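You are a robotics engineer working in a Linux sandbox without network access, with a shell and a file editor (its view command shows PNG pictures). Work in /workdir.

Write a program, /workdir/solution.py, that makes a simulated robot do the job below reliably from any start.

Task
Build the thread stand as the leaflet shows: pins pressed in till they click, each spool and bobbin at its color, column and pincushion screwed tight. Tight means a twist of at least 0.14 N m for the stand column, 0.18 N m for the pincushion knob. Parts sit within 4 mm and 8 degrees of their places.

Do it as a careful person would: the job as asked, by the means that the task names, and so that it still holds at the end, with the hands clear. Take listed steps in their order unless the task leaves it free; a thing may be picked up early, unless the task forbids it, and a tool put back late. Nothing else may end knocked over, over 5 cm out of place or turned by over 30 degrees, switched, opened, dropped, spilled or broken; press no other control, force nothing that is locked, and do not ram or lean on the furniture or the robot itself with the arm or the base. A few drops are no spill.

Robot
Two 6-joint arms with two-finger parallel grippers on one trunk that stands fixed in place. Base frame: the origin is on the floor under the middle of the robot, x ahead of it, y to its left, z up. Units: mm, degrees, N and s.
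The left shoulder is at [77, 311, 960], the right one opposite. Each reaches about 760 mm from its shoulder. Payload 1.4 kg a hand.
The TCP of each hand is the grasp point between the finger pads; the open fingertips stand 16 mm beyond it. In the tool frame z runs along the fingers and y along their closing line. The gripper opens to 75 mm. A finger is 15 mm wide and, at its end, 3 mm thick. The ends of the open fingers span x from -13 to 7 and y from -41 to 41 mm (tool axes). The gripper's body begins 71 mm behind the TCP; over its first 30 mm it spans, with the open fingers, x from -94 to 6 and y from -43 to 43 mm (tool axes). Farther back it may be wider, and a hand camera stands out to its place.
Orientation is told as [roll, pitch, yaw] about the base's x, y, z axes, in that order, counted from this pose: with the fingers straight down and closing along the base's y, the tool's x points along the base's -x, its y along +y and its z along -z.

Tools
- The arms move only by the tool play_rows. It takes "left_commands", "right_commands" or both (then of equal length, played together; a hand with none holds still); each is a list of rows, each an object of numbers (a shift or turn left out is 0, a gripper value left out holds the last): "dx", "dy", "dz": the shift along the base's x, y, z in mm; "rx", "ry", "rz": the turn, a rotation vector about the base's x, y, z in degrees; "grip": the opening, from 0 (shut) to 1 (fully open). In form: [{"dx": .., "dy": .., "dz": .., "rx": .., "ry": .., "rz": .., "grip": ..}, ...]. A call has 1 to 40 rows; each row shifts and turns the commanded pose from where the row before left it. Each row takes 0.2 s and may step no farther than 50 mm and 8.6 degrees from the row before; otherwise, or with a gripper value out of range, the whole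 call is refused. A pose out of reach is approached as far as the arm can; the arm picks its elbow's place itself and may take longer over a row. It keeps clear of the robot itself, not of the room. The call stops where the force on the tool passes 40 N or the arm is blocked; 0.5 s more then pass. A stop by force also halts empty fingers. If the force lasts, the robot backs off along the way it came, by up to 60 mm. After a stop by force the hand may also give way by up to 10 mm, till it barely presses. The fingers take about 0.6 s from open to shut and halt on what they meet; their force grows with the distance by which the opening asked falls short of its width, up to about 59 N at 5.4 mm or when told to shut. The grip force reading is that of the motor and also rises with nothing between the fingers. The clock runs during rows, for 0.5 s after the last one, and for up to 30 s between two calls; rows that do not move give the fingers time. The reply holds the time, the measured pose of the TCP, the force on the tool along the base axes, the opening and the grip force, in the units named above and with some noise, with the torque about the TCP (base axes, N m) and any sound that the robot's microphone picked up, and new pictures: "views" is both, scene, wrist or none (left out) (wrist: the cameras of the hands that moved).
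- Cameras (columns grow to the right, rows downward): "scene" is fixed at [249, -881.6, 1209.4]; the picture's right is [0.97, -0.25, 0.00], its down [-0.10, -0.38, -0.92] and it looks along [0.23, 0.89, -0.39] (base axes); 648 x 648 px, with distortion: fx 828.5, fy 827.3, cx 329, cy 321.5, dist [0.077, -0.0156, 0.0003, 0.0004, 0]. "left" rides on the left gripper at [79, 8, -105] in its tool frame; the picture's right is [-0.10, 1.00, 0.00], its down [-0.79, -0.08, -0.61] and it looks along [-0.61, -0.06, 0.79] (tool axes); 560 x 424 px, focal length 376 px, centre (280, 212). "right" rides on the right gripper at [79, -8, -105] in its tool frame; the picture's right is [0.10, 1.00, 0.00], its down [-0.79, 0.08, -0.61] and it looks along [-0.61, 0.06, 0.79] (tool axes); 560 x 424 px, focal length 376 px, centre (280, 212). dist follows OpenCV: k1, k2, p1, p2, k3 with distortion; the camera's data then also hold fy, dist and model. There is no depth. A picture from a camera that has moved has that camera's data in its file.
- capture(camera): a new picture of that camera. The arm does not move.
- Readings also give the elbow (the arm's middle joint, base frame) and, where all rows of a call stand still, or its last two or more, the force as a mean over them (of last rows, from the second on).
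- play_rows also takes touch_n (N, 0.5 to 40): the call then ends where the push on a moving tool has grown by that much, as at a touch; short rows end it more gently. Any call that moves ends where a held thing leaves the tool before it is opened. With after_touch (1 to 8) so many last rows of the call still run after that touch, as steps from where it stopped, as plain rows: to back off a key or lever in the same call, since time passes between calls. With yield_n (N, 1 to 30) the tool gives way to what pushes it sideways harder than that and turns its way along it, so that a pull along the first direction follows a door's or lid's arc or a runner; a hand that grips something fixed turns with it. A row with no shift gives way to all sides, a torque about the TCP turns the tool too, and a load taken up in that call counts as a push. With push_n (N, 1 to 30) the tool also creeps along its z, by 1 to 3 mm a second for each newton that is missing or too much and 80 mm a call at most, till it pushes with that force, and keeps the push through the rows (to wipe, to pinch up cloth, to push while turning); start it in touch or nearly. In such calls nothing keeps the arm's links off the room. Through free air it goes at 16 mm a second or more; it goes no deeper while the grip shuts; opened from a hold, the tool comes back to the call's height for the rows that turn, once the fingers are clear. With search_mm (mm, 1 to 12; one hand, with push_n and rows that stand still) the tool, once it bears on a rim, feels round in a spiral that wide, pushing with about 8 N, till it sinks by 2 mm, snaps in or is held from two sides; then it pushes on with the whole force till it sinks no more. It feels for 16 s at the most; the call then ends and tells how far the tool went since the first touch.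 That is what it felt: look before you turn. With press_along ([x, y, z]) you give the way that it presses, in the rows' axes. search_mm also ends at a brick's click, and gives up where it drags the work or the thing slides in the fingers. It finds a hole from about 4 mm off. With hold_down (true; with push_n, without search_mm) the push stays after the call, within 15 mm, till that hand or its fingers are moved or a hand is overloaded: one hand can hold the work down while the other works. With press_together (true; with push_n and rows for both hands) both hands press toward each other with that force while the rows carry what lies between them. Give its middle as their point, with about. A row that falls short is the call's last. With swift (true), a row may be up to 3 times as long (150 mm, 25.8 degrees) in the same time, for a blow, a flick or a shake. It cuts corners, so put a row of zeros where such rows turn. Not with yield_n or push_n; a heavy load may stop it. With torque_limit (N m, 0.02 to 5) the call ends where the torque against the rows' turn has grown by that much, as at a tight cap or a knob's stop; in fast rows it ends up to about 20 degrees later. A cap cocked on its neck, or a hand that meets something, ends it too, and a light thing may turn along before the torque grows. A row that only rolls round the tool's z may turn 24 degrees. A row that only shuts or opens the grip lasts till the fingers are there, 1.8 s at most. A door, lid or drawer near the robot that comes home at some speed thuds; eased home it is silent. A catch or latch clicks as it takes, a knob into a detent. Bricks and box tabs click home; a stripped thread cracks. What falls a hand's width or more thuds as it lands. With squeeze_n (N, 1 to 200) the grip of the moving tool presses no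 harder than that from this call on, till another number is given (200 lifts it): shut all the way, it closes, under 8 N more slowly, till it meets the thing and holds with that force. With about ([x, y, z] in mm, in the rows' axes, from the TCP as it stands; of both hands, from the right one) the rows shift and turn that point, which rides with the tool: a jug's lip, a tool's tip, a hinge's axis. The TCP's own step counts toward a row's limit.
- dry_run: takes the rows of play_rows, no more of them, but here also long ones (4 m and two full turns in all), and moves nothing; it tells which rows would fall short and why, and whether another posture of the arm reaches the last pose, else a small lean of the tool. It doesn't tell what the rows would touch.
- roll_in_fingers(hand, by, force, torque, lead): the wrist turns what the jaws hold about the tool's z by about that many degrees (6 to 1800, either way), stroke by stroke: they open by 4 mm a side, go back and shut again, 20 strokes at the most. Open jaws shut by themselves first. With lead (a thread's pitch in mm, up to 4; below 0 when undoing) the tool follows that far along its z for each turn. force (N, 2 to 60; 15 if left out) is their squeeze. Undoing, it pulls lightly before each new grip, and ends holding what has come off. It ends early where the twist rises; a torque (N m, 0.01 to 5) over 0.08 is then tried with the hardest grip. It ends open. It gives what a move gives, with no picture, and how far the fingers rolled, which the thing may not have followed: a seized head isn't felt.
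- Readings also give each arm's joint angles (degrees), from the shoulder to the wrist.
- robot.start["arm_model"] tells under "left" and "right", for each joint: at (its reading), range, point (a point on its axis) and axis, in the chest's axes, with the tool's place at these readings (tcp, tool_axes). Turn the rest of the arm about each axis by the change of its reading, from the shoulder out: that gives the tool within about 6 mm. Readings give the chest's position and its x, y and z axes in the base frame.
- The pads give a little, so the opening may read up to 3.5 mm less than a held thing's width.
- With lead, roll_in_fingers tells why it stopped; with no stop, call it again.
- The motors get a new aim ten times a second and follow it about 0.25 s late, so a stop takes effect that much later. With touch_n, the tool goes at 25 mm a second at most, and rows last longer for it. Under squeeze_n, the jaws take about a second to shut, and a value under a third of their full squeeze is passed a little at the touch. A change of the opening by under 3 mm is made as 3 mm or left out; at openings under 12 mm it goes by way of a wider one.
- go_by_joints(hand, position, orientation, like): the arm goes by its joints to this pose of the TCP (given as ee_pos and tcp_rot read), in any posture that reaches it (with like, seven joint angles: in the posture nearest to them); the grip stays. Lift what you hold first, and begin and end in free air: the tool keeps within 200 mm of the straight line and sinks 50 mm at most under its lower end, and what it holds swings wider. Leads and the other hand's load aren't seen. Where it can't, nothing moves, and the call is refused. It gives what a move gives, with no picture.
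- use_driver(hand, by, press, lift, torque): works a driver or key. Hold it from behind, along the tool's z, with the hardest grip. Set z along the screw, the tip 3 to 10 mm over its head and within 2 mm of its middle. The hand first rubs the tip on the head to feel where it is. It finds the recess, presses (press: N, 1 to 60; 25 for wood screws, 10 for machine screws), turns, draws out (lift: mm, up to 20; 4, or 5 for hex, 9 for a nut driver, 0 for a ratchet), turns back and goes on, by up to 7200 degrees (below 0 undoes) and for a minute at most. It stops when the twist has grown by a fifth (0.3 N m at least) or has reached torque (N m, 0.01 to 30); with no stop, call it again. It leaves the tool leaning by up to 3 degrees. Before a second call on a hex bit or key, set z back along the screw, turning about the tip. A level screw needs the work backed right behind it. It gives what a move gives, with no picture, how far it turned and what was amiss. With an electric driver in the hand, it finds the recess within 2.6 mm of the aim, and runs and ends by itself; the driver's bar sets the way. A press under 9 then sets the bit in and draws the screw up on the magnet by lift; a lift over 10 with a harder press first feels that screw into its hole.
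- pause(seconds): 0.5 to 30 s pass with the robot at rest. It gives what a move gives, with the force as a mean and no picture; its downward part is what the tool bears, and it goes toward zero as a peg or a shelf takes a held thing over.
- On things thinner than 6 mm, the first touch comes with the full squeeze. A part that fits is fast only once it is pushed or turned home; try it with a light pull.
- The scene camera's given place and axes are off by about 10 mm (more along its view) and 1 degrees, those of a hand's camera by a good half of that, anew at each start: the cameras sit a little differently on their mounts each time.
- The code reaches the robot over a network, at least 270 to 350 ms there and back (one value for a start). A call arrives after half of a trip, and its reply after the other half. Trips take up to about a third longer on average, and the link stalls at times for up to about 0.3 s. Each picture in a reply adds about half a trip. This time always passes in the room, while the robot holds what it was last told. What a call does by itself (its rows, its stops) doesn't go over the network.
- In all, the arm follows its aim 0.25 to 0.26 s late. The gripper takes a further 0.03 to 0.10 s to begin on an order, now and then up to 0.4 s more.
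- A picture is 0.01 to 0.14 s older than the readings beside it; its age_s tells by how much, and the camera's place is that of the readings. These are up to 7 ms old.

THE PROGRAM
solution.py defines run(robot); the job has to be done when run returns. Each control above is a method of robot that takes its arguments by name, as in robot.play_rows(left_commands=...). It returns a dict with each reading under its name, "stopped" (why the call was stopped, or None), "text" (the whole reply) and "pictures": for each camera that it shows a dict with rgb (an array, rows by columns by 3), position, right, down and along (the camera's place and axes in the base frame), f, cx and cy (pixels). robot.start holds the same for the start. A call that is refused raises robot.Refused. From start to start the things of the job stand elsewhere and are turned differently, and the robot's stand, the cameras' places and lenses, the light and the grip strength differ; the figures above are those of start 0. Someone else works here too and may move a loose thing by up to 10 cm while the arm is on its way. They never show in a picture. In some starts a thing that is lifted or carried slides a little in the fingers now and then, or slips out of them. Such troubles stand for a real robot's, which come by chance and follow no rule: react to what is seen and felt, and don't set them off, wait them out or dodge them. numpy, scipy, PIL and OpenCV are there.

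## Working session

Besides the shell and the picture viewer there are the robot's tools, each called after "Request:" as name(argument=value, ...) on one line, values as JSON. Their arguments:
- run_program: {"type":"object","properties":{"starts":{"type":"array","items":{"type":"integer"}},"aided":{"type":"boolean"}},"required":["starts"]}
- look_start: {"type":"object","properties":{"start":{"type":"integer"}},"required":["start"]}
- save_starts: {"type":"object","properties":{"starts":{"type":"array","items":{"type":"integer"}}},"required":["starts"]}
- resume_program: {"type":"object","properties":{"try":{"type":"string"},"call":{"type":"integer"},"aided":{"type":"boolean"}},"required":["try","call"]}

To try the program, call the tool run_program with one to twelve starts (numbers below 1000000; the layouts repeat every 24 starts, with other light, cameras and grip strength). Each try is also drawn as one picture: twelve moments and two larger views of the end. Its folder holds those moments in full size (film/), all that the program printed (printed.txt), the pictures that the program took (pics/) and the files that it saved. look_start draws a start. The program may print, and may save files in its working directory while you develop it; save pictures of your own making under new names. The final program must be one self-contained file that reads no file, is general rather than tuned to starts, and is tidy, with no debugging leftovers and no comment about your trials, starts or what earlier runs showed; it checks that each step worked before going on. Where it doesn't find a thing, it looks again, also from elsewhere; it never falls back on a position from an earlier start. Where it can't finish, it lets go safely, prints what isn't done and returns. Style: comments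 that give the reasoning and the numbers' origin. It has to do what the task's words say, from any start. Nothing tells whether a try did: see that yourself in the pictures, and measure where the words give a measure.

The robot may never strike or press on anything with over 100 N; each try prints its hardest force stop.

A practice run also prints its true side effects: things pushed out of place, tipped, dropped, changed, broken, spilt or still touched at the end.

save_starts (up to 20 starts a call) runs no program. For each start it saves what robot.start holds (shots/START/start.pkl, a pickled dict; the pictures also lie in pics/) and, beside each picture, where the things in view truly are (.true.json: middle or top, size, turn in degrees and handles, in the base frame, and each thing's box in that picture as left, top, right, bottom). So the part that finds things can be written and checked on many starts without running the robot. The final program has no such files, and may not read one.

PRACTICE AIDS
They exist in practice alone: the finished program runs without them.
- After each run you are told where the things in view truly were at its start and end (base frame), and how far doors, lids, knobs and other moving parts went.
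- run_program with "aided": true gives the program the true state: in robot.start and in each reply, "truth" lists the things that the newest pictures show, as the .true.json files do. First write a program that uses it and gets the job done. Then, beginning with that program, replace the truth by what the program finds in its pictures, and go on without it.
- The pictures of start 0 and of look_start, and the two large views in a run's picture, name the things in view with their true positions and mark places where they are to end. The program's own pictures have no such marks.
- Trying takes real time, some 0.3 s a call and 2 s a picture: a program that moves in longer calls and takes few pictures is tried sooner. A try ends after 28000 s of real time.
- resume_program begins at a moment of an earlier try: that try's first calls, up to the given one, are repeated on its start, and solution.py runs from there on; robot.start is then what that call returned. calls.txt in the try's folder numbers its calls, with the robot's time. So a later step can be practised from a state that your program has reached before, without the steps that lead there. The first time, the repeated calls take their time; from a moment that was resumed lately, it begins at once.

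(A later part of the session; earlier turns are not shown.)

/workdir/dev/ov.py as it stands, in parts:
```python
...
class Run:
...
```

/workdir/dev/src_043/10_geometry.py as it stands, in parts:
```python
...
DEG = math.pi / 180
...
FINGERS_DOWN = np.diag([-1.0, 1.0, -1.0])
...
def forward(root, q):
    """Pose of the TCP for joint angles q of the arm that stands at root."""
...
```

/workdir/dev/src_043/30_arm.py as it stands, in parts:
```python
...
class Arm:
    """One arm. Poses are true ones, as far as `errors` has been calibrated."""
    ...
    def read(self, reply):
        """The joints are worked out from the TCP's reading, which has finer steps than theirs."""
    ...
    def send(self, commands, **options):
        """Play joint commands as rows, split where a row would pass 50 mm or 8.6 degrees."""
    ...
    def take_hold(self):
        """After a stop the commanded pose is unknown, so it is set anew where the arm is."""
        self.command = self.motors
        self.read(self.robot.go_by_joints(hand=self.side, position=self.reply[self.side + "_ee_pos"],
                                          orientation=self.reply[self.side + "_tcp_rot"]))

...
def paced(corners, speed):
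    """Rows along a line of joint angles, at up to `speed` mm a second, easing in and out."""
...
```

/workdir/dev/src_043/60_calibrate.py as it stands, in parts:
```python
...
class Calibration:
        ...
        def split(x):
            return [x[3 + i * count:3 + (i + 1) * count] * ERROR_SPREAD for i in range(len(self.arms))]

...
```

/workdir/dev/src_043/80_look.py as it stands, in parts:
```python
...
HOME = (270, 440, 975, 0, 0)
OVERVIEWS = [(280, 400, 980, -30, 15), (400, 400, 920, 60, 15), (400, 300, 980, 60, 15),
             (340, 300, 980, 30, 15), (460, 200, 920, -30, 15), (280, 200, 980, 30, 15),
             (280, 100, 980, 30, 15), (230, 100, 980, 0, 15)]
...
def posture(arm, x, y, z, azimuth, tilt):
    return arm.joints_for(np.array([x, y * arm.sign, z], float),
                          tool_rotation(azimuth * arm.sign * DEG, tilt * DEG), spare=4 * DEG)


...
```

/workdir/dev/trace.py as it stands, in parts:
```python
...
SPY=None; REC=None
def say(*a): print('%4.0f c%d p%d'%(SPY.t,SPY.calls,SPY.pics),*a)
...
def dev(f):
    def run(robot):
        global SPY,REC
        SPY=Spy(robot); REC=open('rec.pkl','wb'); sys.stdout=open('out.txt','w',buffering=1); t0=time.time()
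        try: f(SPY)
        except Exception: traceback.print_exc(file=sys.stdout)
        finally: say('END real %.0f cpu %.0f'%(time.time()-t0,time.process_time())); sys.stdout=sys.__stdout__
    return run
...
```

```bash
cd /workdir/dev; cat build.py; cat > z1.py <<'EOF'
def exp(robot):
    a=Arm(robot,'right')
    def pos(): return np.r_[a.reply['right_ee_pos'],a.reply['right_tcp_rot']]
    def rows(row,n):
        for _ in range(n): a.read(robot.play_rows(right_commands=[row]*40))
    np.set_printoptions(precision=2)
    rows({'dx':0.5},1); say('start',pos())
    rows({'dx':0.04},8); say('dx .04 x320 =12.8',pos())
    rows({'dx':0.14},4); say('dx .14 x160 =22.4',pos())
    rows({'rz':0.2},1); say('start',pos())
    rows({'rz':0.04},6); say('rz .04 x240 =9.6',pos())
    rows({'rz':0.004},10); say('rz .004 x400 =1.6',pos())
    say(a.reply['text'])
    h=posture(a,*HOME); a.take_hold()
    rng=np.random.default_rng(0)
    def probe(tag):
        d=np.array([8,8,8,8,-8,8])*DEG
        a.send(paced([a.command,h+d],200)); a.send(paced([h+d,h],100)+[h]); l1=(a.command-a.motors)/DEG
        a.send(paced([a.command,h-d*[1,1,1,1,1,1]],200)); a.send(paced([h-d,h],100)+[h]); l2=(a.command-a.motors)/DEG
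        say(tag,(l1+l2)/2,(l1-l2)/2)
    probe('p0'); probe('p0b')
    for k in range(2):
        for i in range(40):
            a.send([h+rng.normal(size=6)*1*DEG]*2)
        probe('small')
    for k in range(3):
        for i in range(10):
            g=posture(a,*OVERVIEWS[rng.integers(8)])
            if g is not None: a.send(paced([a.command,g],250))
        probe('large')
    p,R=forward(a.root,a.command)
    rpy=Rotation.from_matrix(R@FINGERS_DOWN.T).as_euler('xyz',degrees=True)
    t=SPY.t; b=pos(); a.read(robot.go_by_joints(hand='right',position=p.tolist(),orientation=rpy.tolist(),like=a.reply['right_joint angles'])); say('anchor',SPY.t-t,pos()-b,a.reply['text'])
    probe('anchored'); probe('anchored')
run=dev(exp)
EOF
python build.py trace.py z1.py
```

```text
"""build.py [tail.py] : src/*.py -> solution.py (with a development tail if given)"""
import glob,sys
s=''.join(open(f).read() for f in sorted(glob.glob('/workdir/src/*.py')))
for t in sys.argv[1:]: s+='\n\n'+open(t).read()
open('/workdir/solution.py','w').write(s); compile(s,'solution.py','exec')
```

Request:
run_program(starts=[0], aided=true)

```text
start 0: the program ran to its end; ended at 546 s after 178 calls; force stops 0; side effects: none; picture: runs/044_start0/film.png
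truly, at the start (base frame, mm): thread stand base middle [519.0, 32.0, 767.0], turned 90.0 degrees; embroidery spool middle [646.0, 345.0, 772.0], turned -174.0 degrees; bobbin middle [502.0, 237.0, 764.0], turned 46.0 degrees; embroidery spool middle [540.0, 180.0, 780.0], turned 90.0 degrees; bobbin middle [540.0, 300.0, 764.0], turned 90.0 degrees; embroidery spool middle [609.0, 186.0, 780.0], turned 144.0 degrees; bobbin middle [522.0, 343.0, 764.0], turned 87.0 degrees; embroidery spool middle [564.0, 424.0, 763.0], turned -175.0 degrees; bobbin middle [451.0, 285.0, 764.0], turned 88.0 degrees; embroidery spool middle [616.0, 241.0, 780.0], turned 177.0 degrees; bobbin middle [480.0, 180.0, 764.0], turned 90.0 degrees; notions dish middle [519.0, -138.0, 765.0], turned -131.0 degrees; thimble middle [522.0, -342.0, 769.0], turned -97.0 degrees; spool pin middle [609.0, -201.0, 799.0], turned 73.0 degrees; spool pin middle [598.0, -236.0, 799.0], turned 73.0 degrees; spool pin middle [587.0, -271.0, 799.0], turned 73.0 degrees
truly, at the end (base frame, mm): thread stand base middle [519.0, 32.0, 767.0], turned 90.0 degrees; embroidery spool middle [646.0, 345.0, 772.0], turned -174.0 degrees; bobbin middle [502.0, 237.0, 764.0], turned 46.0 degrees; embroidery spool middle [540.0, 180.0, 780.0], turned 90.0 degrees; bobbin middle [540.0, 300.0, 764.0], turned 90.0 degrees; embroidery spool middle [609.0, 186.0, 780.0], turned 144.0 degrees; bobbin middle [522.0, 343.0, 764.0], turned 87.0 degrees; embroidery spool middle [564.0, 424.0, 763.0], turned -175.0 degrees; bobbin middle [451.0, 285.0, 764.0], turned 88.0 degrees; embroidery spool middle [616.0, 241.0, 780.0], turned 177.0 degrees; bobbin middle [480.0, 180.0, 764.0], turned 90.0 degrees; notions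 dish middle [519.0, -138.0, 765.0], turned -131.0 degrees; thimble middle [522.0, -342.0, 769.0], turned -97.0 degrees; spool pin middle [609.0, -201.0, 799.0], turned 73.0 degrees; spool pin middle [598.0, -236.0, 799.0], turned 73.0 degrees; spool pin middle [587.0, -271.0, 799.0], turned 73.0 degrees
```

```bash
cd /workdir; cat runs/044_start0/out.txt | cut -c1-700
```

```text
   9 c1 p0 start [ 276.8 -460.2  968.9    0.3    0.7   -0.5]
  79 c9 p0 dx .04 x320 =12.8 [ 280.6 -461.   970.4    0.1    0.4   -0.4]
 114 c13 p0 dx .14 x160 =22.4 [ 294.6 -461.9  969.6    0.1    0.3   -0.5]
 123 c14 p0 start [ 298.6 -462.3  969.4    0.1    0.3    6. ]
 176 c20 p0 rz .04 x240 =9.6 [ 300.  -463.8  968.1    0.4    0.6   15.6]
 264 c30 p0 rz .004 x400 =1.6 [ 298.7 -462.2  968.4    0.5    0.7   16.2]
 264 c30 p0 time_s: 264.4
left_ee_pos: [263.8, 463.6, 968.5]
left_tcp_rot: [0.0, 0.5, 0.7]
left_contact_force: [-0.2, -1.0, -0.3]
left_mean force: [0.06, 0.06, -0.01]
left_torque: [0.01, 0.02, 0.03]
left_gripper_width: 75.1
left_grasp_force: 0.1
left_joint angles: [-33.4, 5.9, 0.0, 101.1, 73.4, 90.3, -32.7]
left_elbow: [99.0, 326.0, 1223.0]
right_ee_pos: [298.7, -462.2, 968.4]
right_tcp_rot: [0.5, 0.7, 16.2]
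right_contact_force: [-0.3, -0.5, 0.6]
right_mean force: [0.6, -0.35, -0.06]
right_torque: [0.01, -0.03, -0.03]
right_gripper_width: 75.1
right_grasp_force: 0.0
right_joint angles: [-28.0, 10.9, 0.0, 95.4, 74.6, 90.1, -44.2]
right_elbow: [122.0, -333.1, 1219.2]
right joints allow a turn about the tool's z of: [170.0, -70.0]
chest position: [0.1, 0.0, 959.9]
chest axes: [[1.0, 0.0, 0.0], [0.0, 1.0, 0.0], [0.0, 0.0, 1.0]]
 276 c35 p0 p0 [ 0.1   0.05 -0.16 -0.05 -0.01 -0.03] [-0.6  -1.15 -0.66 -0.78  0.79 -0.8 ]
 286 c39 p0 p0b [ 0.17 -0.06 -0.18 -0.05 -0.04  0.25] [-0.3  -0.85 -0.8  -0.8   0.62 -0.7 ]
 345 c83 p0 small [ 0.1  -0.08 -0.29  0.09 -0.05  0.17] [-0.32 -1.05 -0.81 -0.82  0.63 -0.82]
 404 c127 p0 small [ 0.21 -0.12 -0.18 -0.17 -0.16  0.22] [-0.34 -0.92 -0.91 -0.8   0.72 -0.59]
 441 c141 p0 large [ 0.01  0.17 -0.38  0.03 -0.05  0.18] [-0.34 -0.93 -0.77 -0.74  0.66 -0.74]
 485 c155 p0 large [ 0.04  0.04 -0.36  0.12  0.02  0.15] [-0.36 -0.9  -0.93 -0.94  0.79 -0.72]
 525 c169 p0 large [ 0.15  0.25 -0.4   0.17 -0.11  0.22] [-0.47 -0.98 -0.91 -0.87  0.68 -0.77]
 526 c170 p0 anchor 1.0 [-0.7  1.1 -1.3  0.4  0.5 -0.2] time_s: 525.8
left_ee_pos: [263.8, 463.6, 968.5]
left_tcp_rot: [0.0, 0.5, 0.7]
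left_contact_force: [0.5, -0.8, -0.3]
left_torque: [-0.02, -0.02, 0.03]
left_gripper_width: 75.1
left_grasp_force: 0.1
left_joint angles: [-33.4, 5.9, 0.0, 101.1, 73.4, 90.3, -32.7]
left_elbow: [99.0, 326.0, 1223.0]
right_ee_pos: [273.0, -442.3, 979.9]
right_tcp_rot: [-0.3, -2.3, 0.2]
right_contact_force: [-0.2, -0.9, 0.8]
right_torque: [0.01, -0.04, 0.01]
right_gripper_width: 75.1
right_grasp_force: 0.1
right_joint angles: [-29.4, 2.7, 0.0, 101.6, 73.6, 89.2, -29.6]
right_elbow: [88.1, -315.8, 1224.1]
chest position: [0.1, 0.0, 959.9]
chest axes: [[1.0, 0.0, 0.0], [0.0, 1.0, 0.0], [0.0, 0.0, 1.0]]
 536 c174 p0 anchored [-0.18 -0.26 -0.1  -0.07  0.02 -0.12] [-0.44 -1.06 -0.87 -0.75  0.72 -0.85]
 546 c178 p0 anchored [ 0.18 -0.05 -0.09 -0.13 -0.12  0.09] [-0.55 -0.98 -0.64 -0.98  0.87 -0.9 ]
 546 c178 p0 END real 297 cpu 1
```

```bash
cd /workdir/dev; cat t19.py; python t19.py 043_start177 2>&1 | tail -20; grep -n "Trouble\|=====\|press \|heard\|STOP" ../runs/043_start177/out.txt | cut -c1-150 | head -80
```

```text
from ov import *
import sys
# pins on base: report changes in foot z over time, for several runs
for d in sys.argv[1:]:
    r=Run(d); last={}
    for n in sorted(r.V):
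        T=r.V[n]['truth'] or []
        base=[x for x in T if 'base' in x['name']]
        for x in T:
            if x['name']=='spool pin' and 755<x['foot_top_z'][0]<772 and x['foot_top_z'][1]>830 and x['foot_top_z'][0]!=762:
                key=min(last,key=lambda k:np.hypot(*(last[k][0]-np.array(x['centre'][:2]))),default=None)
                if key is None or np.hypot(*(last[key][0]-np.array(x['centre'][:2])))>22: key=len(last); last[key]=(None,None)
                z=x['foot_top_z'][0]
                if last[key][1]!=z and (last[key][1] is not None and z>last[key][1] and last[key][1]<=761): print(d,'p',n,'t%.0f'%r.V[n]['t'],'pin',key,x['centre'],last[key][1],'->',z,x['tilt'])
                last[key]=(np.array(x['centre'][:2]),z)
043_start177 p 281 t1998 pin 2 [452.0, -53.0, 800.0] 760.0 -> 763.0 0
6: 158 c38 p31 ===== column
128: 537 c194 p60 ===== pin
162: 608 c233 p70 heard snap
165: 609 c234 p70 press True True 5 F [-1.9 -0.2  4.5]
171: 619 c240 p72 ===== pin
204: 687 c277 p82 heard snap
207: 688 c278 p82 press True True 4 F [-1.5 -1.7  5.1]
213: 698 c284 p84 ===== pin
246: 762 c317 p94 heard snap
249: 763 c318 p94 press True True 4 F [-0.5  0.1  4.2]
255: 773 c324 p96 ===== pin
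285: 846 c365 p105 heard snap
288: 848 c366 p105 press True True 4 F [-1.8 -1.9  2.7]
294: 858 c372 p107 ===== pin
325: 937 c416 p116 heard snap
328: 939 c417 p116 press True True 5 F [-0.7 -1.   5.3]
334: 948 c423 p118 ===== red spool
365:1016 c452 p129 ===== yellow spool
396:1091 c491 p140 ===== green spool
427:1156 c519 p151 ===== blue spool
461:1237 c560 p163 ===== purple spool
489:1301 c589 p173 ===== red bobbin
517:1364 c619 p183 ===== yellow bobbin
545:1422 c646 p193 ===== green bobbin
558:1465 c663 p200 ===== green bobbin
589:1538 c698 p211 ===== blue bobbin
617:1602 c727 p221 ===== purple bobbin
645:1666 c756 p231 ===== thimble
658:1723 c772 p238 ===== thimble
672:1790 c795 p251 ===== thimble
706:1874 c837 p261 ===== dish
734:1933 c861 p271 ===== pincushion
798:Trouble: the base is not where it was
800:2130 c947 p291 ===== pincushion
816:Trouble: the base is not where it was
818:2194 c969 p297 ===== pincushion
916:2467 c1094 p310 =====
```

```bash
cd /workdir/dev; sed -n '734,830p' ../runs/043_start177/out.txt | cut -c1-170
```

```text
1933 c861 p271 ===== pincushion
1940 c863 p273 inspect pincushion [ 435.5 -229.1  782.2] -> pincushion [ 435.3 -229.7  783.2] t0 s0.74 e188 cpu1
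1940 c863 p273 route  right lean18 d9 az11 c0.0 -> right lean18 d9 az28 c0.7 [396.3 -15.5 895.8] t0 SEAT gap 7.0 cpu1
1947 c865 p274   refit 1 d [-0.1  0.3 -0.4] s0.62 e81
1947 c865 p274   refit 3 d [-0.   0.3 -0.5] s0.70 e270
1950 c866 p275   refit 1 d [-0.5  0.2 -0.3] s0.62 e90
1950 c866 p275   refit 4 d [-0.5  0.2 -0.3] s0.67 e357
1951 c867 p275   settle 0.5 in 0
1954 c868 p275   close 41.8 57.1
1956 c869 p276   held d [-0.5  0.  -0.2] turn [ 0.2  0.2 -0.1] s0.72 e69  w 41.8
1960 c870 p277   base [396.  -16.7 761.8] d [-0.3 -1.2  0.3] yaw-0.1 s0.80 e138
1960 c870 p277   held d [-0.3  0.  -0.4] turn [ 0.2  0.4 -0.1] s0.75 e72  w 41.8
1960 c870 p277   base [396.  -16.7 761.7] d [-0.   0.   0.2] yaw+0.0 s0.80 e139
1964 c872 p277   settle 0.5 in 1
1970 c876 p277   sink 16.1: [ -1.1   0.4 -10.9] in 4 F [-3.4 -4.4  4.5]
1971 c877 p278   held d [-0.3  0.1 -0.4] turn [ 0.1  0.2 -0. ] s0.68 e65  w 41.8
1971 c877 p278   base [395.8 -16.3 761.1] d [-0.3  0.4 -0.4] yaw+0.3 s0.77 e167
1971 c877 p278   depth 1.1 
1971 c877 p278   held d [-0.   0.  -0.1] turn [ 0.1 -0.1 -0. ] s0.66 e63  w 41.8
1971 c877 p278   base [395.8 -16.3 761.1] d [-0.  -0.  -0.4] yaw-0.0 s0.77 e167
1971 c877 p278   bears pincushion 1.1
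1980 c883 p278   settle 0.5 in 4
1982 c884 p279   held d [-0.1 -0.  -0. ] turn [ 0.1 -0.  -0. ] s0.67 e64  w 41.8
1982 c884 p279   base [396.  -17.6 762.2] d [ 0.3 -1.3  0.7] yaw-0.6 s0.80 e153
1987 c888 p279   settle 0.4 in 4
1988 c889 p280   held d [-0.1 -0.  -0.1] turn [ 0.1 -0.1 -0. ] s0.66 e63  w 41.8
1988 c889 p280   base [395.7 -17.2 762.4] d [-0.3  0.4  0.9] yaw-0.0 s0.79 e145
1997 c894 p280   sink 11.1: [ -0.6  -0.4 -10. ] in 5 F [-3.2 -4.7  5.4]
1998 c895 p281   held d [-0.  -0.  -0.2] turn [ 0.  -0.7 -0. ] s0.65 e62  w 41.8
1998 c895 p281   base [395.8 -16.7 761.4] d [ 0.1  0.5 -0.1] yaw+0.3 s0.80 e165
1998 c895 p281   depth 3.8 
2006 c899 p281   sink 8.0: [-0.2  0.4 -0.7] in 4 F [-3.  -3.3  7.1]
2006 c899 p281   lowered True 4.5 
2006 c899 p281 inserted pincushion
2010 c902 p282   base [395.6 -16.4 762.2] d [-0.2  0.3  0.7] yaw+0.2 s0.63 e129
2010 c902 p282 height pincushion s0.66 t1 6.2
2010 c902 p282 checked pincushion 6.2 looks 0
2010 c902 p282 stroke right lean6 d3 az64 c-1.9 132
2016 c904 p283   base [396.4 -16.7 761.7] d [ 0.8 -0.3  0.2] yaw+0.1 s0.66 e155
2016 c904 p283 height pincushion s0.65 t1 5.7
2021 c906 p283   settle 1.8 in 1
2022 c907 p283   close 41.0 57.1
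2027 c908 p283   swing -132 push 4 twist 0.03 F [2.4 3.9 4.4]
2035 c911 p284   base [397.  -16.  761.6] d [0.7 0.7 0.1] yaw-1.2 s0.61 e191
2035 c911 p284 height pincushion s0.54 t1 5.8
2038 c912 p284   close 41.0 57.2
2043 c913 p284   swing -132 push 4 twist 0.08 F [3.9 2.4 4.1]
2050 c916 p285   base [396.7 -16.1 761.6] d [-0.4 -0.   0.1] yaw+0.1 s0.63 e193
2050 c916 p285 height pincushion s0.58 t1 5.5
2053 c917 p285   close 41.0 56.5
2058 c918 p285   swing -132 push 4 twist 0.08 F [3.6 1.7 3.4]
2066 c921 p286   base [393.6 -15.6 761.6] d [-3.1  0.4  0.1] yaw-2.4 s0.59 e168
2066 c921 p286 height pincushion s0.58 t1 4.6
2073 c926 p286   settle 3.1 in 4
2075 c927 p286   close 41.0 57.5
2080 c928 p286   swing -132 push 4 twist 0.11 F [2.2 2.6 3.4]
2088 c931 p287   base [388.4 -16.6 762. ] d [-5.2 -0.9  0.5] yaw-65.7 s0.43 e138
2088 c931 p287 height pincushion s0.58 t1 4.4
2094 c934 p287   settle 2.0 in 2
2095 c935 p287   close 41.0 56.7
2100 c936 p287   swing -132 push 4 twist 0.09 F [2.6 2.4 4.2]
2108 c939 p288 ! sight_base the base is not where it was
2108 c939 p288 ! off_seat the base is not where it was
2108 c939 p288 ! advance the base is not where it was
Trouble: the base is not where it was
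2130 c947 p291   base [382.7 -19.3 761.5] d [-5.6 -2.8  0. ] yaw+53.0 s0.62 e442
2130 c947 p291 ===== pincushion
2142 c949 p292   base [381.7 -16.5 762.6] d [-1.1  2.8  1.1] yaw+0.1 s0.64 e117
2142 c949 p292 height pincushion s0.62 t1 3.2
2142 c949 p292 checked pincushion 3.2 looks 1
2142 c949 p292 stroke right lean6 d3 az101 c-2.0 132
2149 c951 p293   base [382.1 -17.4 762. ] d [ 0.4 -0.9  0.5] yaw+0.1 s0.63 e211
2149 c951 p293 height pincushion s0.68 t0 2.6
2154 c953 p293   settle 1.7 in 1
2156 c954 p293   close 41.0 57.1
2158 c955 p293   swing -33 push 4 twist 0.06 F [-2.5 -4.1  3.3]
2160 c956 p293   swing -66 push 4 twist 0.09 F [-3.3 -4.1  3.6]
2162 c957 p293   swing -99 push 4 twist 0.09 F [4.7 2.8 3.7]
2164 c958 p293   swing -132 push 4 twist 0.11 F [3.2 2.1 4.5]
2172 c961 p294 ! sight_base the base is not where it was
2172 c961 p294 ! off_seat the base is not where it was
2172 c961 p294 ! advance the base is not where it was
Trouble: the base is not where it was
2194 c969 p297   base [373.9 -17.4 761.7] d [-8.2  0.   0.2] yaw-8.4 s0.61 e425
2194 c969 p297 ===== pincushion
2205 c971 p298   base [371.5 -14.  762.6] d [-2.4  3.4  1.1] yaw+0.5 s0.67 e179
2205 c971 p298 height pincushion s0.65 t1 3.9
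2205 c971 p298 checked pincushion 3.9 looks 1
2205 c971 p298 stroke right lean6 d3 az109 c-2.0 132
2212 c973 p299   base [372.8 -15.4 762.4] d [ 1.3 -1.4  0.9] yaw-0.3 s0.61 e153
2212 c973 p299 height pincushion s0.70 t1 3.4
2221 c978 p299   settle 1.8 in 4
2222 c979 p299   close 41.0 56.7
2228 c980 p299   swing -132 push 4 twist 0.10 F [3.3 2.  4. ]
2235 c983 p300   base [369.3 -14.1 761.5] d [-3.5  1.3 -0. ] yaw-3.2 s0.58 e252
2235 c983 p300 height pincushion s0.58 t1 3.7
2242 c987 p300   settle 1.1 in 3
```

```bash
cd /workdir/dev; cat > t28.py <<'EOF'
from ov import *
r=Run(sys.argv[1])
for n in eval(sys.argv[2]):
    if n not in r.V: continue
    T=r.V[n]['truth'] or []
    print(n,'t%.0f'%r.V[n]['t'],' | '.join('%s %s t%s%s'%(x['name'].split()[-1][:6],' '.join('%.0f'%c for c in x['centre']),x.get('tilt'),' y%.0f'%x['turned'] if 'base' in x['name'] and 'turned' in x else '') for x in T if any(k in x['name'] for k in sys.argv[3:])))
EOF
python - <<'EOF'
from ov import *
r=Run('043_start177'); print(r.V[281]['truth'][0]); print([x['name'] for x in r.V[281]['truth']])
EOF
python t28.py 043_start177 'range(276,316)' base "spool pin" cushion
```

```text
{'name': 'thread stand base', 'centre': [408.0, -17.0, 768.0], 'size': [164.0, 164.0, 35.0], 'yaw': -129.0, 'tilt': 0, 'foot_top_z': [750.0, 785.0]}
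['thread stand base', 'embroidery spool', 'bobbin', 'embroidery spool', 'bobbin', 'embroidery spool', 'bobbin', 'embroidery spool', 'bobbin', 'embroidery spool', 'bobbin', 'notions dish', 'thimble', 'spool pin', 'spool pin', 'spool pin']
276 t1956 base 407 -16 767 t0 | pin 398 -73 798 t0 | pin 461 4 798 t0 | pin 452 -52 800 t0
277 t1960 base 407 -16 767 t0 | pin 398 -73 798 t0 | pin 461 4 798 t0 | pin 452 -52 800 t0
278 t1971 base 407 -16 767 t0 | pin 398 -73 798 t0 | pin 461 4 798 t0 | pin 452 -52 800 t0
279 t1982 base 407 -16 767 t0 | pin 398 -73 798 t0 | pin 461 4 798 t0 | pin 452 -52 800 t0
280 t1988 base 407 -16 767 t0 | pin 398 -73 798 t0 | pin 461 4 798 t0 | pin 452 -52 800 t0
281 t1998 base 408 -17 768 t0 | pin 399 -73 798 t0 | pin 461 4 798 t0 | pin 452 -53 800 t0
282 t2010 base 408 -17 767 t0 | pin 399 -73 798 t0 | pin 461 4 798 t0 | pin 452 -53 800 t0
283 t2016 base 408 -17 767 t0 | pin 399 -73 798 t0 | pin 461 4 798 t0 | pin 452 -53 800 t0
284 t2035 base 407 -17 767 t0 | pin 398 -73 798 t0 | pin 461 3 798 t0 | pin 451 -53 800 t0
285 t2050 base 407 -17 767 t0 | pin 398 -73 798 t0 | pin 461 3 798 t0 | pin 451 -53 800 t0
286 t2066 base 405 -17 767 t0 | pin 393 -73 798 t0 | pin 459 1 798 t0 | pin 447 -55 800 t0
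287 t2088 base 399 -18 767 t0 | pin 382 -72 798 t0 | pin 455 -6 798 t0 | pin 437 -60 800 t0
288 t2108 base 393 -18 767 t0 | pin 369 -70 798 t0 | pin 450 -13 798 t0 | pin 426 -65 800 t0
291 t2130 base 393 -18 767 t0 | pin 369 -70 798 t0 | pin 450 -13 798 t0 | pin 426 -65 800 t0
292 t2142 base 393 -18 767 t0 | pin 369 -70 798 t0 | pin 450 -13 798 t0 | pin 426 -65 800 t0
293 t2149 base 393 -18 767 t0 | pin 369 -70 798 t0 | pin 450 -13 798 t0 | pin 426 -65 800 t0
294 t2172 base 385 -16 767 t0 | pin 353 -64 798 t0 | pin 441 -19 798 t0 | pin 410 -67 800 t0
297 t2194 base 385 -16 767 t0 | pin 353 -64 798 t0 | pin 441 -19 798 t0 | pin 410 -67 800 t0
298 t2205 base 385 -16 767 t0 | pin 353 -64 798 t0 | pin 441 -19 798 t0 | pin 410 -67 800 t0
299 t2212 base 385 -16 767 t0 | pin 353 -64 798 t0 | pin 441 -19 798 t0 | pin 410 -67 800 t0
300 t2235 base 381 -15 767 t0 | pin 347 -61 798 t0 | pin 438 -22 798 t0 | pin 404 -68 800 t0
301 t2257 base 380 -17 767 t0 | pin 345 -62 798 t0 | pin 437 -25 798 t0 | pin 402 -70 800 t0
302 t2275 base 380 -17 767 t0 | pin 344 -61 798 t0 | pin 436 -25 798 t0 | pin 400 -70 800 t0
303 t2296 base 380 -17 767 t0 | pin 344 -61 798 t0 | pin 436 -26 798 t0 | pin 400 -70 800 t0
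304 t2317 base 379 -17 767 t0 | pin 343 -61 798 t0 | pin 436 -26 798 t0 | pin 399 -70 800 t0
305 t2338 base 377 -17 767 t0 | pin 340 -59 798 t0 | pin 433 -28 798 t0 | pin 395 -71 800 t0
306 t2361 base 376 -18 767 t0 | pin 338 -60 798 t0 | pin 432 -31 798 t0 | pin 393 -72 800 t0
307 t2384 base 376 -19 767 t0 | pin 336 -60 798 t0 | pin 431 -33 798 t0 | pin 391 -74 800 t0
308 t2407 base 375 -21 767 t0 | pin 334 -60 798 t0 | pin 429 -36 798 t0 | pin 388 -76 800 t0
309 t2429 base 375 -21 767 t0 | pin 334 -60 798 t0 | pin 429 -36 798 t0 | pin 388 -76 800 t0
310 t2467 base 373 -22 767 t0 | pin 331 -60 798 t0 | pin 428 -39 798 t0 | pin 385 -77 800 t0
311 t2478 base 373 -22 767 t0 | pin 331 -60 798 t0 | pin 428 -39 798 t0 | pin 385 -77 800 t0
312 t2482 base 373 -22 767 t0 | pin 331 -60 798 t0 | pin 428 -39 798 t0 | pin 385 -77 800 t0
313 t2492 base 373 -22 767 t0 | pin 331 -60 798 t0 | pin 428 -39 798 t0 | pin 385 -77 800 t0
314 t2496 base 373 -22 767 t0 | pin 331 -60 798 t0 | pin 428 -39 798 t0 | pin 385 -77 800 t0
```

```bash
cd /workdir/dev; sed -n '830,935p' ../runs/043_start177/out.txt | grep -v "close\|settle" | cut -c1-130
```

```text
2250 c989 p300   swing -132 push 4 twist 0.09 F [4.3 1.5 5. ]
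2257 c992 p301   base [369.2 -16.1 761.6] d [-0.1 -2.   0.1] yaw-1.6 s0.55 e209
2257 c992 p301 height pincushion s0.61 t1 3.3
2267 c996 p301   swing -132 push 4 twist 0.06 F [2.8 2.3 4.3]
2275 c999 p302   base [368.2 -15.9 761.7] d [-1.   0.2  0.2] yaw-0.4 s0.56 e227
2275 c999 p302 height pincushion s0.62 t1 2.6
2282 c1003 p302   swing -33 push 4 twist 0.10 F [-1.8 -3.4  2.8]
2284 c1004 p302   swing -66 push 4 twist 0.06 F [-4.1 -5.8  2.7]
2286 c1005 p302   swing -99 push 4 twist 0.11 F [4.5 3.  4.1]
2288 c1006 p302   swing -132 push 4 twist 0.09 F [4.7 2.2 4.8]
2296 c1009 p303   base [368.5 -16.4 761.8] d [ 0.2 -0.5  0.3] yaw-0.3 s0.58 e230
2296 c1009 p303 height pincushion s0.59 t1 1.7
2303 c1013 p303   swing -33 push 4 twist 0.07 F [-2.5 -3.6  3.4]
2305 c1014 p303   swing -66 push 4 twist 0.08 F [-3.5 -4.5  3.6]
2307 c1015 p303   swing -99 push 4 twist 0.13 F [3.3 1.8 4.6]
2309 c1016 p303   swing -132 push 4 twist 0.07 F [3.7 1.5 4.4]
2317 c1019 p304   base [367.5 -16.2 761.3] d [-0.9  0.2 -0.2] yaw-0.5 s0.55 e232
2317 c1019 p304 height pincushion s0.58 t1 1.9
2324 c1022 p304   swing -33 push 4 twist 0.05 F [-3.7 -3.9  3. ]
2326 c1023 p304   swing -66 push 4 twist 0.09 F [-2.9 -4.1  3.6]
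2329 c1024 p304   swing -99 push 4 twist 0.10 F [3.8 2.  3.9]
2331 c1025 p304   swing -132 push 4 twist 0.13 F [3.5 2.4 3.8]
2338 c1028 p305   base [365.2 -15.8 761.6] d [-2.3  0.4  0.1] yaw-2.0 s0.56 e227
2338 c1028 p305 height pincushion s0.58 t1 1.7
2347 c1033 p305   swing -33 push 4 twist 0.06 F [-1.1 -2.5  4.7]
2349 c1034 p305   swing -66 push 4 twist 0.09 F [-3.1 -4.6  4.9]
2351 c1035 p305   swing -99 push 4 twist 0.10 F [2.4 1.9 4.4]
2353 c1036 p305   swing -132 push 4 twist 0.07 F [3.6 1.6 4. ]
2361 c1039 p306   base [364.2 -16.5 761.9] d [-1.  -0.7  0.4] yaw-1.4 s0.56 e207
2361 c1039 p306 height pincushion s0.60 t1 1.2
2370 c1045 p306   swing -33 push 4 twist 0.10 F [-1.8 -3.7  4.1]
2372 c1046 p306   swing -66 push 4 twist 0.09 F [-4.1 -5.4  3.2]
2375 c1047 p306   swing -99 push 4 twist 0.07 F [4.7 2.3 4. ]
2377 c1048 p306   swing -132 push 4 twist 0.04 F [3.9 2.4 4. ]
2384 c1051 p307   base [363.3 -17.8 761.8] d [-0.9 -1.3  0.3] yaw-1.2 s0.61 e222
2384 c1051 p307 height pincushion s0.60 t1 1.2
2393 c1056 p307   swing -33 push 4 twist 0.10 F [-1.3 -5.   3.4]
2395 c1057 p307   swing -66 push 4 twist 0.06 F [-1.1 -3.5  4.9]
2397 c1058 p307   swing -99 push 4 twist 0.10 F [5.4 2.2 5.4]
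2400 c1059 p307   swing -132 push 4 twist 0.07 F [2.9 2.6 4.4]
2407 c1062 p308   base [363.6 -20.6 761.3] d [ 0.3 -2.9 -0.2] yaw-1.7 s0.59 e221
2407 c1062 p308 height pincushion s0.56 t1 0.8
2415 c1066 p308   swing -33 push 4 twist 0.09 F [-2.9 -1.7  4.4]
2417 c1067 p308   swing -66 push 4 twist 0.13 F [-1.1 -0.9  4.5]
2419 c1068 p308   swing -99 push 4 twist 0.09 F [5.3 2.4 3.3]
2421 c1069 p308   swing -132 push 4 twist 0.09 F [2.8 2.2 2.3]
2429 c1072 p309   base [363.1 -20.  761. ] d [-0.4  0.7 -0.5] yaw-0.0 s0.63 e246
2429 c1072 p309 height pincushion s0.58 t1 0.5
2437 c1077 p309   swing -33 push 4 twist 0.07 F [-3.6 -3.6  3.9]
2439 c1078 p309   swing -66 push 4 twist 0.07 F [-5.1 -4.6  3.7]
2441 c1079 p309   swing -99 push 4 twist 0.22 F [4.8 2.8 4.8]
2443 c1080 p309   swing -99 push 12 twist 0.15 F [ 0.5 -1.8 17.3]
2445 c1081 p309   swing -100 push 12 twist 0.24 F [ 2.4 -1.6 17.1]
2447 c1082 p309   swing -102 push 12 twist 0.29 F [-0.1 -2.3 17.3]
2448 c1083 p309   swing -104 push 12 twist 0.26 F [ 1.3 -0.8 18.2]
2450 c1084 p309   swing -105 push 12 twist 0.30 F [-0.1 -1.7 16.9]
2452 c1085 p309   swing -106 push 12 twist 0.31 F [ 0.1 -1.6 16.9]
2453 c1086 p309   swing -108 push 12 twist 0.31 F [ 0.1 -2.1 16.3]
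2455 c1087 p309   swing -110 push 12 twist 0.34 F [ 1.1  0.1 18.8]
2456 c1088 p309   swing -111 push 12 twist 0.37 F [ 1.2 -0.4 19.9]
2458 c1089 p309   swing -112 push 12 twist 0.38 F [ 1.2 -0.1 19.3]
2460 c1090 p309   swing -114 push 12 twist 0.42 F [ 1.9  0.1 17.8]
2462 c1091 p309   swing -115 push 12 twist 0.44 F [ 1.4  0.6 17.7]
2467 c1094 p310   base [361.2 -20.7 761.8] d [-1.9 -0.8  0.3] yaw-1.9 s0.75 e211
2467 c1094 p310 height pincushion s0.70 t1 -0.3
2467 c1094 p310 checked pincushion -0.3 looks 0
2467 c1094 p310 =====
2496 c1100 p314   base [363.2 -23.1 761.3] d [ 1.9 -2.4 -0.2] yaw-0.4 s0.67 e453
2496 c1100 p314 height red spool s0.49 t0 -0.9
2496 c1100 p314 checked red spool -0.9 looks 0
2496 c1100 p314   base [363.2 -23.1 761.3] d [ 0.  -0.  -0.2] yaw+0.0 s0.67 e453
2496 c1100 p314 height yellow spool None
2496 c1100 p314   base [364.6 -21.3 761.9] d [1.4 1.8 0.4] yaw+0.2 s0.68 e602
2496 c1100 p314 height yellow spool s0.50 t1 0.5
2496 c1100 p314 checked yellow spool 0.5 looks 0
2496 c1100 p314   base [363.2 -23.1 761.3] d [-1.4 -1.8 -0.2] yaw-0.2 s0.67 e454
2496 c1100 p314 height green spool None
2496 c1100 p314   base [364.6 -21.4 761.9] d [1.4 1.8 0.4] yaw+0.2 s0.68 e602
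2496 c1100 p314 height green spool s0.60 t1 0.2
2496 c1100 p314 checked green spool 0.2 looks 0
2496 c1100 p314   base [363.2 -23.1 761.3] d [-1.4 -1.8 -0.2] yaw-0.2 s0.66 e453
2496 c1100 p314 height blue spool s0.52 t0 -0.8
2496 c1100 p314 checked blue spool -0.8 looks 0
2496 c1100 p314   base [363.2 -23.1 761.3] d [ 0.  -0.  -0.2] yaw+0.0 s0.67 e454
2496 c1100 p314 height purple spool s0.64 t1 0.2
2496 c1100 p314 checked purple spool 0.2 looks 0
```

```bash
cd /workdir/dev; cat > t29.py <<'EOF'
from ov import *
# history of the heights of pins on the base, and the final pin heights
for d in sys.argv[1:]:
    r=Run(d); H={}
    for n in sorted(r.V):
        T=r.V[n]['truth'] or []
        B=[x for x in T if 'base' in x['name']]
        if not B: continue
        b=B[0]
        for x in T:
            if x['name']=='spool pin' and 755<x['foot_top_z'][0]<771 and x['foot_top_z'][1]>830:
                v=np.array(x['centre'][:2])-b['centre'][:2]
                if np.hypot(*v)>75: continue
                k=int(round((np.degrees(np.arctan2(v[1],v[0]))-b['yaw'])/30))%12
                h=H.setdefault(k,[])
                z=(x['foot_top_z'][0]-b['foot_top_z'][0]+750,x['tilt'])
                if not h or h[-1][1]!=z: h.append((n,z))
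    print(r.d,'; '.join('%d: '%k+' '.join('p%d:%.0f/%d'%(n,z[0]-760,z[1]) for n,z in h[-6:]) for k,h in H.items()))
EOF
python t29.py 043_start177 043_start134 043_start151 043_start160 043_start161 043_start162 043_start163 043_start164 043_start165 043_start172 043_start176
```

```text
043_start177 1: p161:0/1 p181:0/0 p219:0/1 p220:0/2 p229:0/1 p260:0/0; 5: p139:0/1 p150:0/0 p191:0/1 p192:0/2 p209:0/1 p219:0/0; 3: p210:2/3 p211:2/2 p220:2/1 p230:2/0 p281:3/0 p282:2/0
043_start134 11: p185:0/1 p195:0/0 p236:0/2 p237:0/4 p238:0/1 p252:0/0; 3: p164:0/2 p165:0/1 p185:0/0 p216:0/2 p217:0/1 p237:0/0; 1: p184:0/0 p226:0/1 p227:0/3 p228:0/2 p237:0/1 p250:0/0; 5: p167:0/1 p177:0/0 p205:0/1 p206:0/2 p218:0/1 p229:0/0
043_start151 1: p177:0/1 p198:0/0 p229:0/1 p257:0/0 p293:0/1 p294:0/0; 3: p218:0/3 p220:0/2 p229:0/1 p257:0/0 p293:0/1 p294:0/0; 5: p208:0/3 p210:0/2 p219:0/1 p230:0/0 p293:0/1 p294:0/0
043_start160 3: p78:0/0 p215:0/1 p216:0/3 p217:0/2 p228:0/1 p249:0/0; 5: p173:0/0 p205:0/2 p206:0/3 p207:0/2 p216:0/1 p241:0/0; 1: p172:0/1 p185:0/0 p227:0/1 p228:0/2 p241:0/1 p252:0/0
043_start161 3: p79:0/0 p150:0/1 p172:0/0 p207:0/2 p219:0/1 p232:0/0; 5: p150:0/0 p194:0/1 p195:0/3 p196:0/2 p208:0/1 p231:0/0; 1: p162:0/1 p184:0/0 p218:0/1 p219:0/2 p230:0/1 p240:0/0
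043_start162 11: p200:0/0 p231:0/2 p232:0/3 p233:0/2 p241:0/1 p252:0/0; 3: p191:0/1 p201:0/0 p211:0/1 p212:0/2 p222:0/1 p232:0/0; 5: p137:0/0 p200:0/1 p201:0/3 p202:0/2 p212:0/1 p222:0/0
043_start163 7: p151:0/0 p184:0/2 p185:0/3 p186:0/2 p196:0/1 p207:0/0; 5: p79:0/1 p87:0/0 p141:0/1 p143:0/0 p196:0/1 p216:0/0; 3: p164:0/0 p205:0/2 p206:0/3 p207:0/2 p217:0/1 p229:0/0
043_start164 3: p169:0/1 p180:0/0 p219:0/1 p220:0/2 p230:0/1 p250:0/0; 11: p209:0/1 p210:0/0 p246:0/1 p250:0/2 p266:0/1 p280:0/0; 1: p199:0/0 p229:0/2 p230:0/3 p231:0/2 p247:0/1 p266:0/0
043_start165 7: p153:0/0 p191:0/2 p192:0/3 p193:0/2 p203:0/1 p222:0/0; 5: p154:0/0 p202:0/2 p203:0/3 p204:0/2 p213:0/1 p233:0/0; 3: p153:0/1 p173:0/0 p212:0/1 p213:0/2 p223:0/1 p235:0/0
043_start172 11: p189:0/1 p191:0/0 p242:0/2 p243:0/5 p244:0/1 p277:0/0; 1: p191:0/0 p231:0/2 p232:0/3 p233:0/2 p243:0/1 p268:0/0; 3: p92:7/1 p93:0/0 p219:0/2 p231:0/1 p243:0/0
043_start176 7: p137:0/1 p160:0/0 p196:0/1 p197:0/2 p207:0/1 p217:0/0; 11: p94:0/0 p187:0/1 p197:0/0 p237:0/2 p238:0/4 p239:0/2; 5: p94:7/1 p95:0/1 p105:0/0 p148:0/1 p169:0/0
```

```bash
cd /workdir/dev; sed -i 's/h\[-6:\]/h[slice(*eval(os.environ.get("SL","-6,None")))]/; 1a import os' t29.py; SL=0,12 python t29.py 043_start177; sed -n '128,333p' ../runs/043_start177/out.txt | grep -n "=====\|route\|push\|press\|snap\|lowered\|checked\|height" | cut -c1-170
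```

```text
043_start177 1: p70:7/2 p71:0/2 p79:0/1 p82:0/0 p161:0/1 p181:0/0 p219:0/1 p220:0/2 p229:0/1 p260:0/0; 5: p82:8/1 p83:0/1 p92:0/0 p138:0/2 p139:0/1 p150:0/0 p191:0/1 p192:0/2 p209:0/1 p219:0/0; 3: p94:8/1 p95:0/2 p103:0/1 p104:0/0 p150:0/1 p162:0/0 p173:2/1 p182:2/0 p209:2/2 p210:2/3 p211:2/2 p220:2/1
1: 537 c194 p60 ===== pin
3: 544 c196 p62 route  right lean18 d0 az8 c0.0 -> right lean18 d0 az-1 c0.0 [387.7 -73.2 798. ] t0 SEAT gap 7.0 cpu4
32: 604 c230 p70     push 3 deep 6.5 [-0.5  0.1] [-0.1  0.1  0. ] F [-0.5  0.2  7. ]
33: 606 c231 p70     push 6 deep 7.8 [-0.5  0.3] [ 0. -0.  0.] F [-0.5  1.  11.7]
34: 607 c232 p70     push 9 deep 8.3 [-1.   0.9] [0.2 0.1 0.1] F [-0.5  0.5 13. ]
35: 608 c233 p70 heard snap
36: 608 c233 p70     push 12 deep 11.9 [-1.6  1.1] [0.1 0.3 0. ] F [-0.7  0.6 15.9]
37: 609 c234 p70     push 15 deep 9.5 [ 1.1 -1. ] [ 0.1 -0.  -0.2] F [-1.9 -0.2  4.5]
38: 609 c234 p70 press True True 5 F [-1.9 -0.2  4.5]
39: 609 c234 p70   lowered True 12.2 bel 760.1 true 760.0 t2
42: 614 c237 p71 height pin s0.59 t3 8.1
43: 614 c237 p71 checked pin 8.1 looks 0
44: 619 c240 p72 ===== pin
46: 626 c242 p74 route  right lean24 d0 az4 c0.0 -> right lean24 d0 az38 c0.0 [451.2   3.4 798. ] t0 SEAT gap 7.0 cpu3
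75: 684 c275 p82     push 3 deep 6.7 [-0.1 -0.6] [ 0.1  0.1 -0.1] F [0.5 0.9 6.9]
76: 686 c276 p82     push 6 deep 7.8 [-0.3  0.6] [0.2 0.1 0. ] F [ 0.2  0.1 10.5]
77: 687 c277 p82 heard snap
78: 687 c277 p82     push 9 deep 12.8 [-0.8  0.6] [0.2 0.1 0. ] F [ 0.4 -1.1 12.7]
79: 688 c278 p82     push 12 deep 9.4 [0.9 0.1] [ 0.2 -0.3 -0.1] F [-1.5 -1.7  5.1]
80: 688 c278 p82 press True True 4 F [-1.5 -1.7  5.1]
81: 688 c278 p82   lowered True 11.6 bel 760.6 true 760.0 t1
84: 693 c281 p83 height pin s0.86 t1 -1.3
85: 693 c281 p83 checked pin -1.3 looks 0
86: 698 c284 p84 ===== pin
88: 705 c286 p86 route  right lean18 d0 az-1 c0.0 -> right lean18 d0 az57 c0.0 [441.2 -53.5 798. ] t0 SEAT gap 7.0 cpu2
117: 759 c315 p94     push 3 deep 5.6 [-0.2 -0. ] [ 0.  0. -0.] F [-0.5  0.2  6.2]
118: 761 c316 p94     push 6 deep 6.7 [-0.3  0.7] [ 0.1 -0.1  0. ] F [-1.1  0.1  9. ]
119: 762 c317 p94 heard snap
120: 762 c317 p94     push 9 deep 11.5 [-0.7 -0.3] [ 0.1 -0.1 -0.1] F [-0.5  0.6 10.8]
121: 763 c318 p94     push 12 deep 9.2 [ 0.2 -0. ] [ 0.3 -0.3  0. ] F [-0.5  0.1  4.2]
122: 763 c318 p94 press True True 4 F [-0.5  0.1  4.2]
123: 763 c318 p94   lowered True 11.4 bel 760.0 true 760.0 t2
126: 768 c321 p95 height pin s0.75 t0 -1.3
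127: 768 c321 p95 checked pin -1.3 looks 0
128: 773 c324 p96 ===== pin
130: 779 c326 p98 route  right lean18 d0 az-6 c0.0 -> right lean18 d0 az44 c0.0 [405.9  39.6 798. ] t0 SEAT gap 7.0 cpu2
156: 844 c363 p105     push 3 deep 6.8 [-0.7 -0. ] [0.1 0.1 0. ] F [-0.3  0.6  9. ]
157: 845 c364 p105     push 6 deep 7.7 [-0.7  0.7] [ 0.2 -0.   0.1] F [-0.5  0.7 11.4]
158: 846 c365 p105 heard snap
159: 846 c365 p105     push 9 deep 11.9 [-1.6  0.5] [0.1 0.2 0.2] F [ 0.1  1.2 13.1]
160: 848 c366 p105     push 12 deep 9.3 [-0.5  0.5] [ 0.2 -0.1  0.1] F [-1.8 -1.9  2.7]
161: 848 c366 p105 press True True 4 F [-1.8 -1.9  2.7]
162: 848 c366 p105   lowered True 11.5 
165: 852 c369 p106 height pin s0.59 t0 -0.6
166: 852 c369 p106 checked pin -0.6 looks 0
167: 858 c372 p107 ===== pin
169: 866 c374 p109 route  right lean18 d0 az-10 c0.0 -> right lean18 d0 az31 c0.0 [341.9 -36.8 798. ] t0 SEAT gap 7.0 cpu1
195: 934 c413 p116     push 3 deep 6.8 [-0.9  0.3] [0.1 0.1 0. ] F [-0.8 -0.6  7.3]
196: 935 c414 p116     push 6 deep 7.5 [-1.3  0.3] [0.1 0.1 0.2] F [-1.6 -0.3 11. ]
197: 936 c415 p116     push 9 deep 8.1 [-1.   0.2] [0.1 0.1 0.1] F [ 0.6  1.3 11.6]
198: 937 c416 p116 heard snap
199: 937 c416 p116     push 12 deep 11.8 [-1.3  0.5] [0.2 0.1 0.2] F [ 0.1  1.3 16.2]
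200: 939 c417 p116     push 15 deep 8.7 [0.3 0.9] [ 0.2 -0.2  0.1] F [-0.7 -1.   5.3]
201: 939 c417 p116 press True True 5 F [-0.7 -1.   5.3]
202: 939 c417 p116   lowered True 11.4 
205: 944 c420 p117 height pin s0.57 t2 8.2
206: 944 c420 p117 checked pin 8.2 looks 0
```

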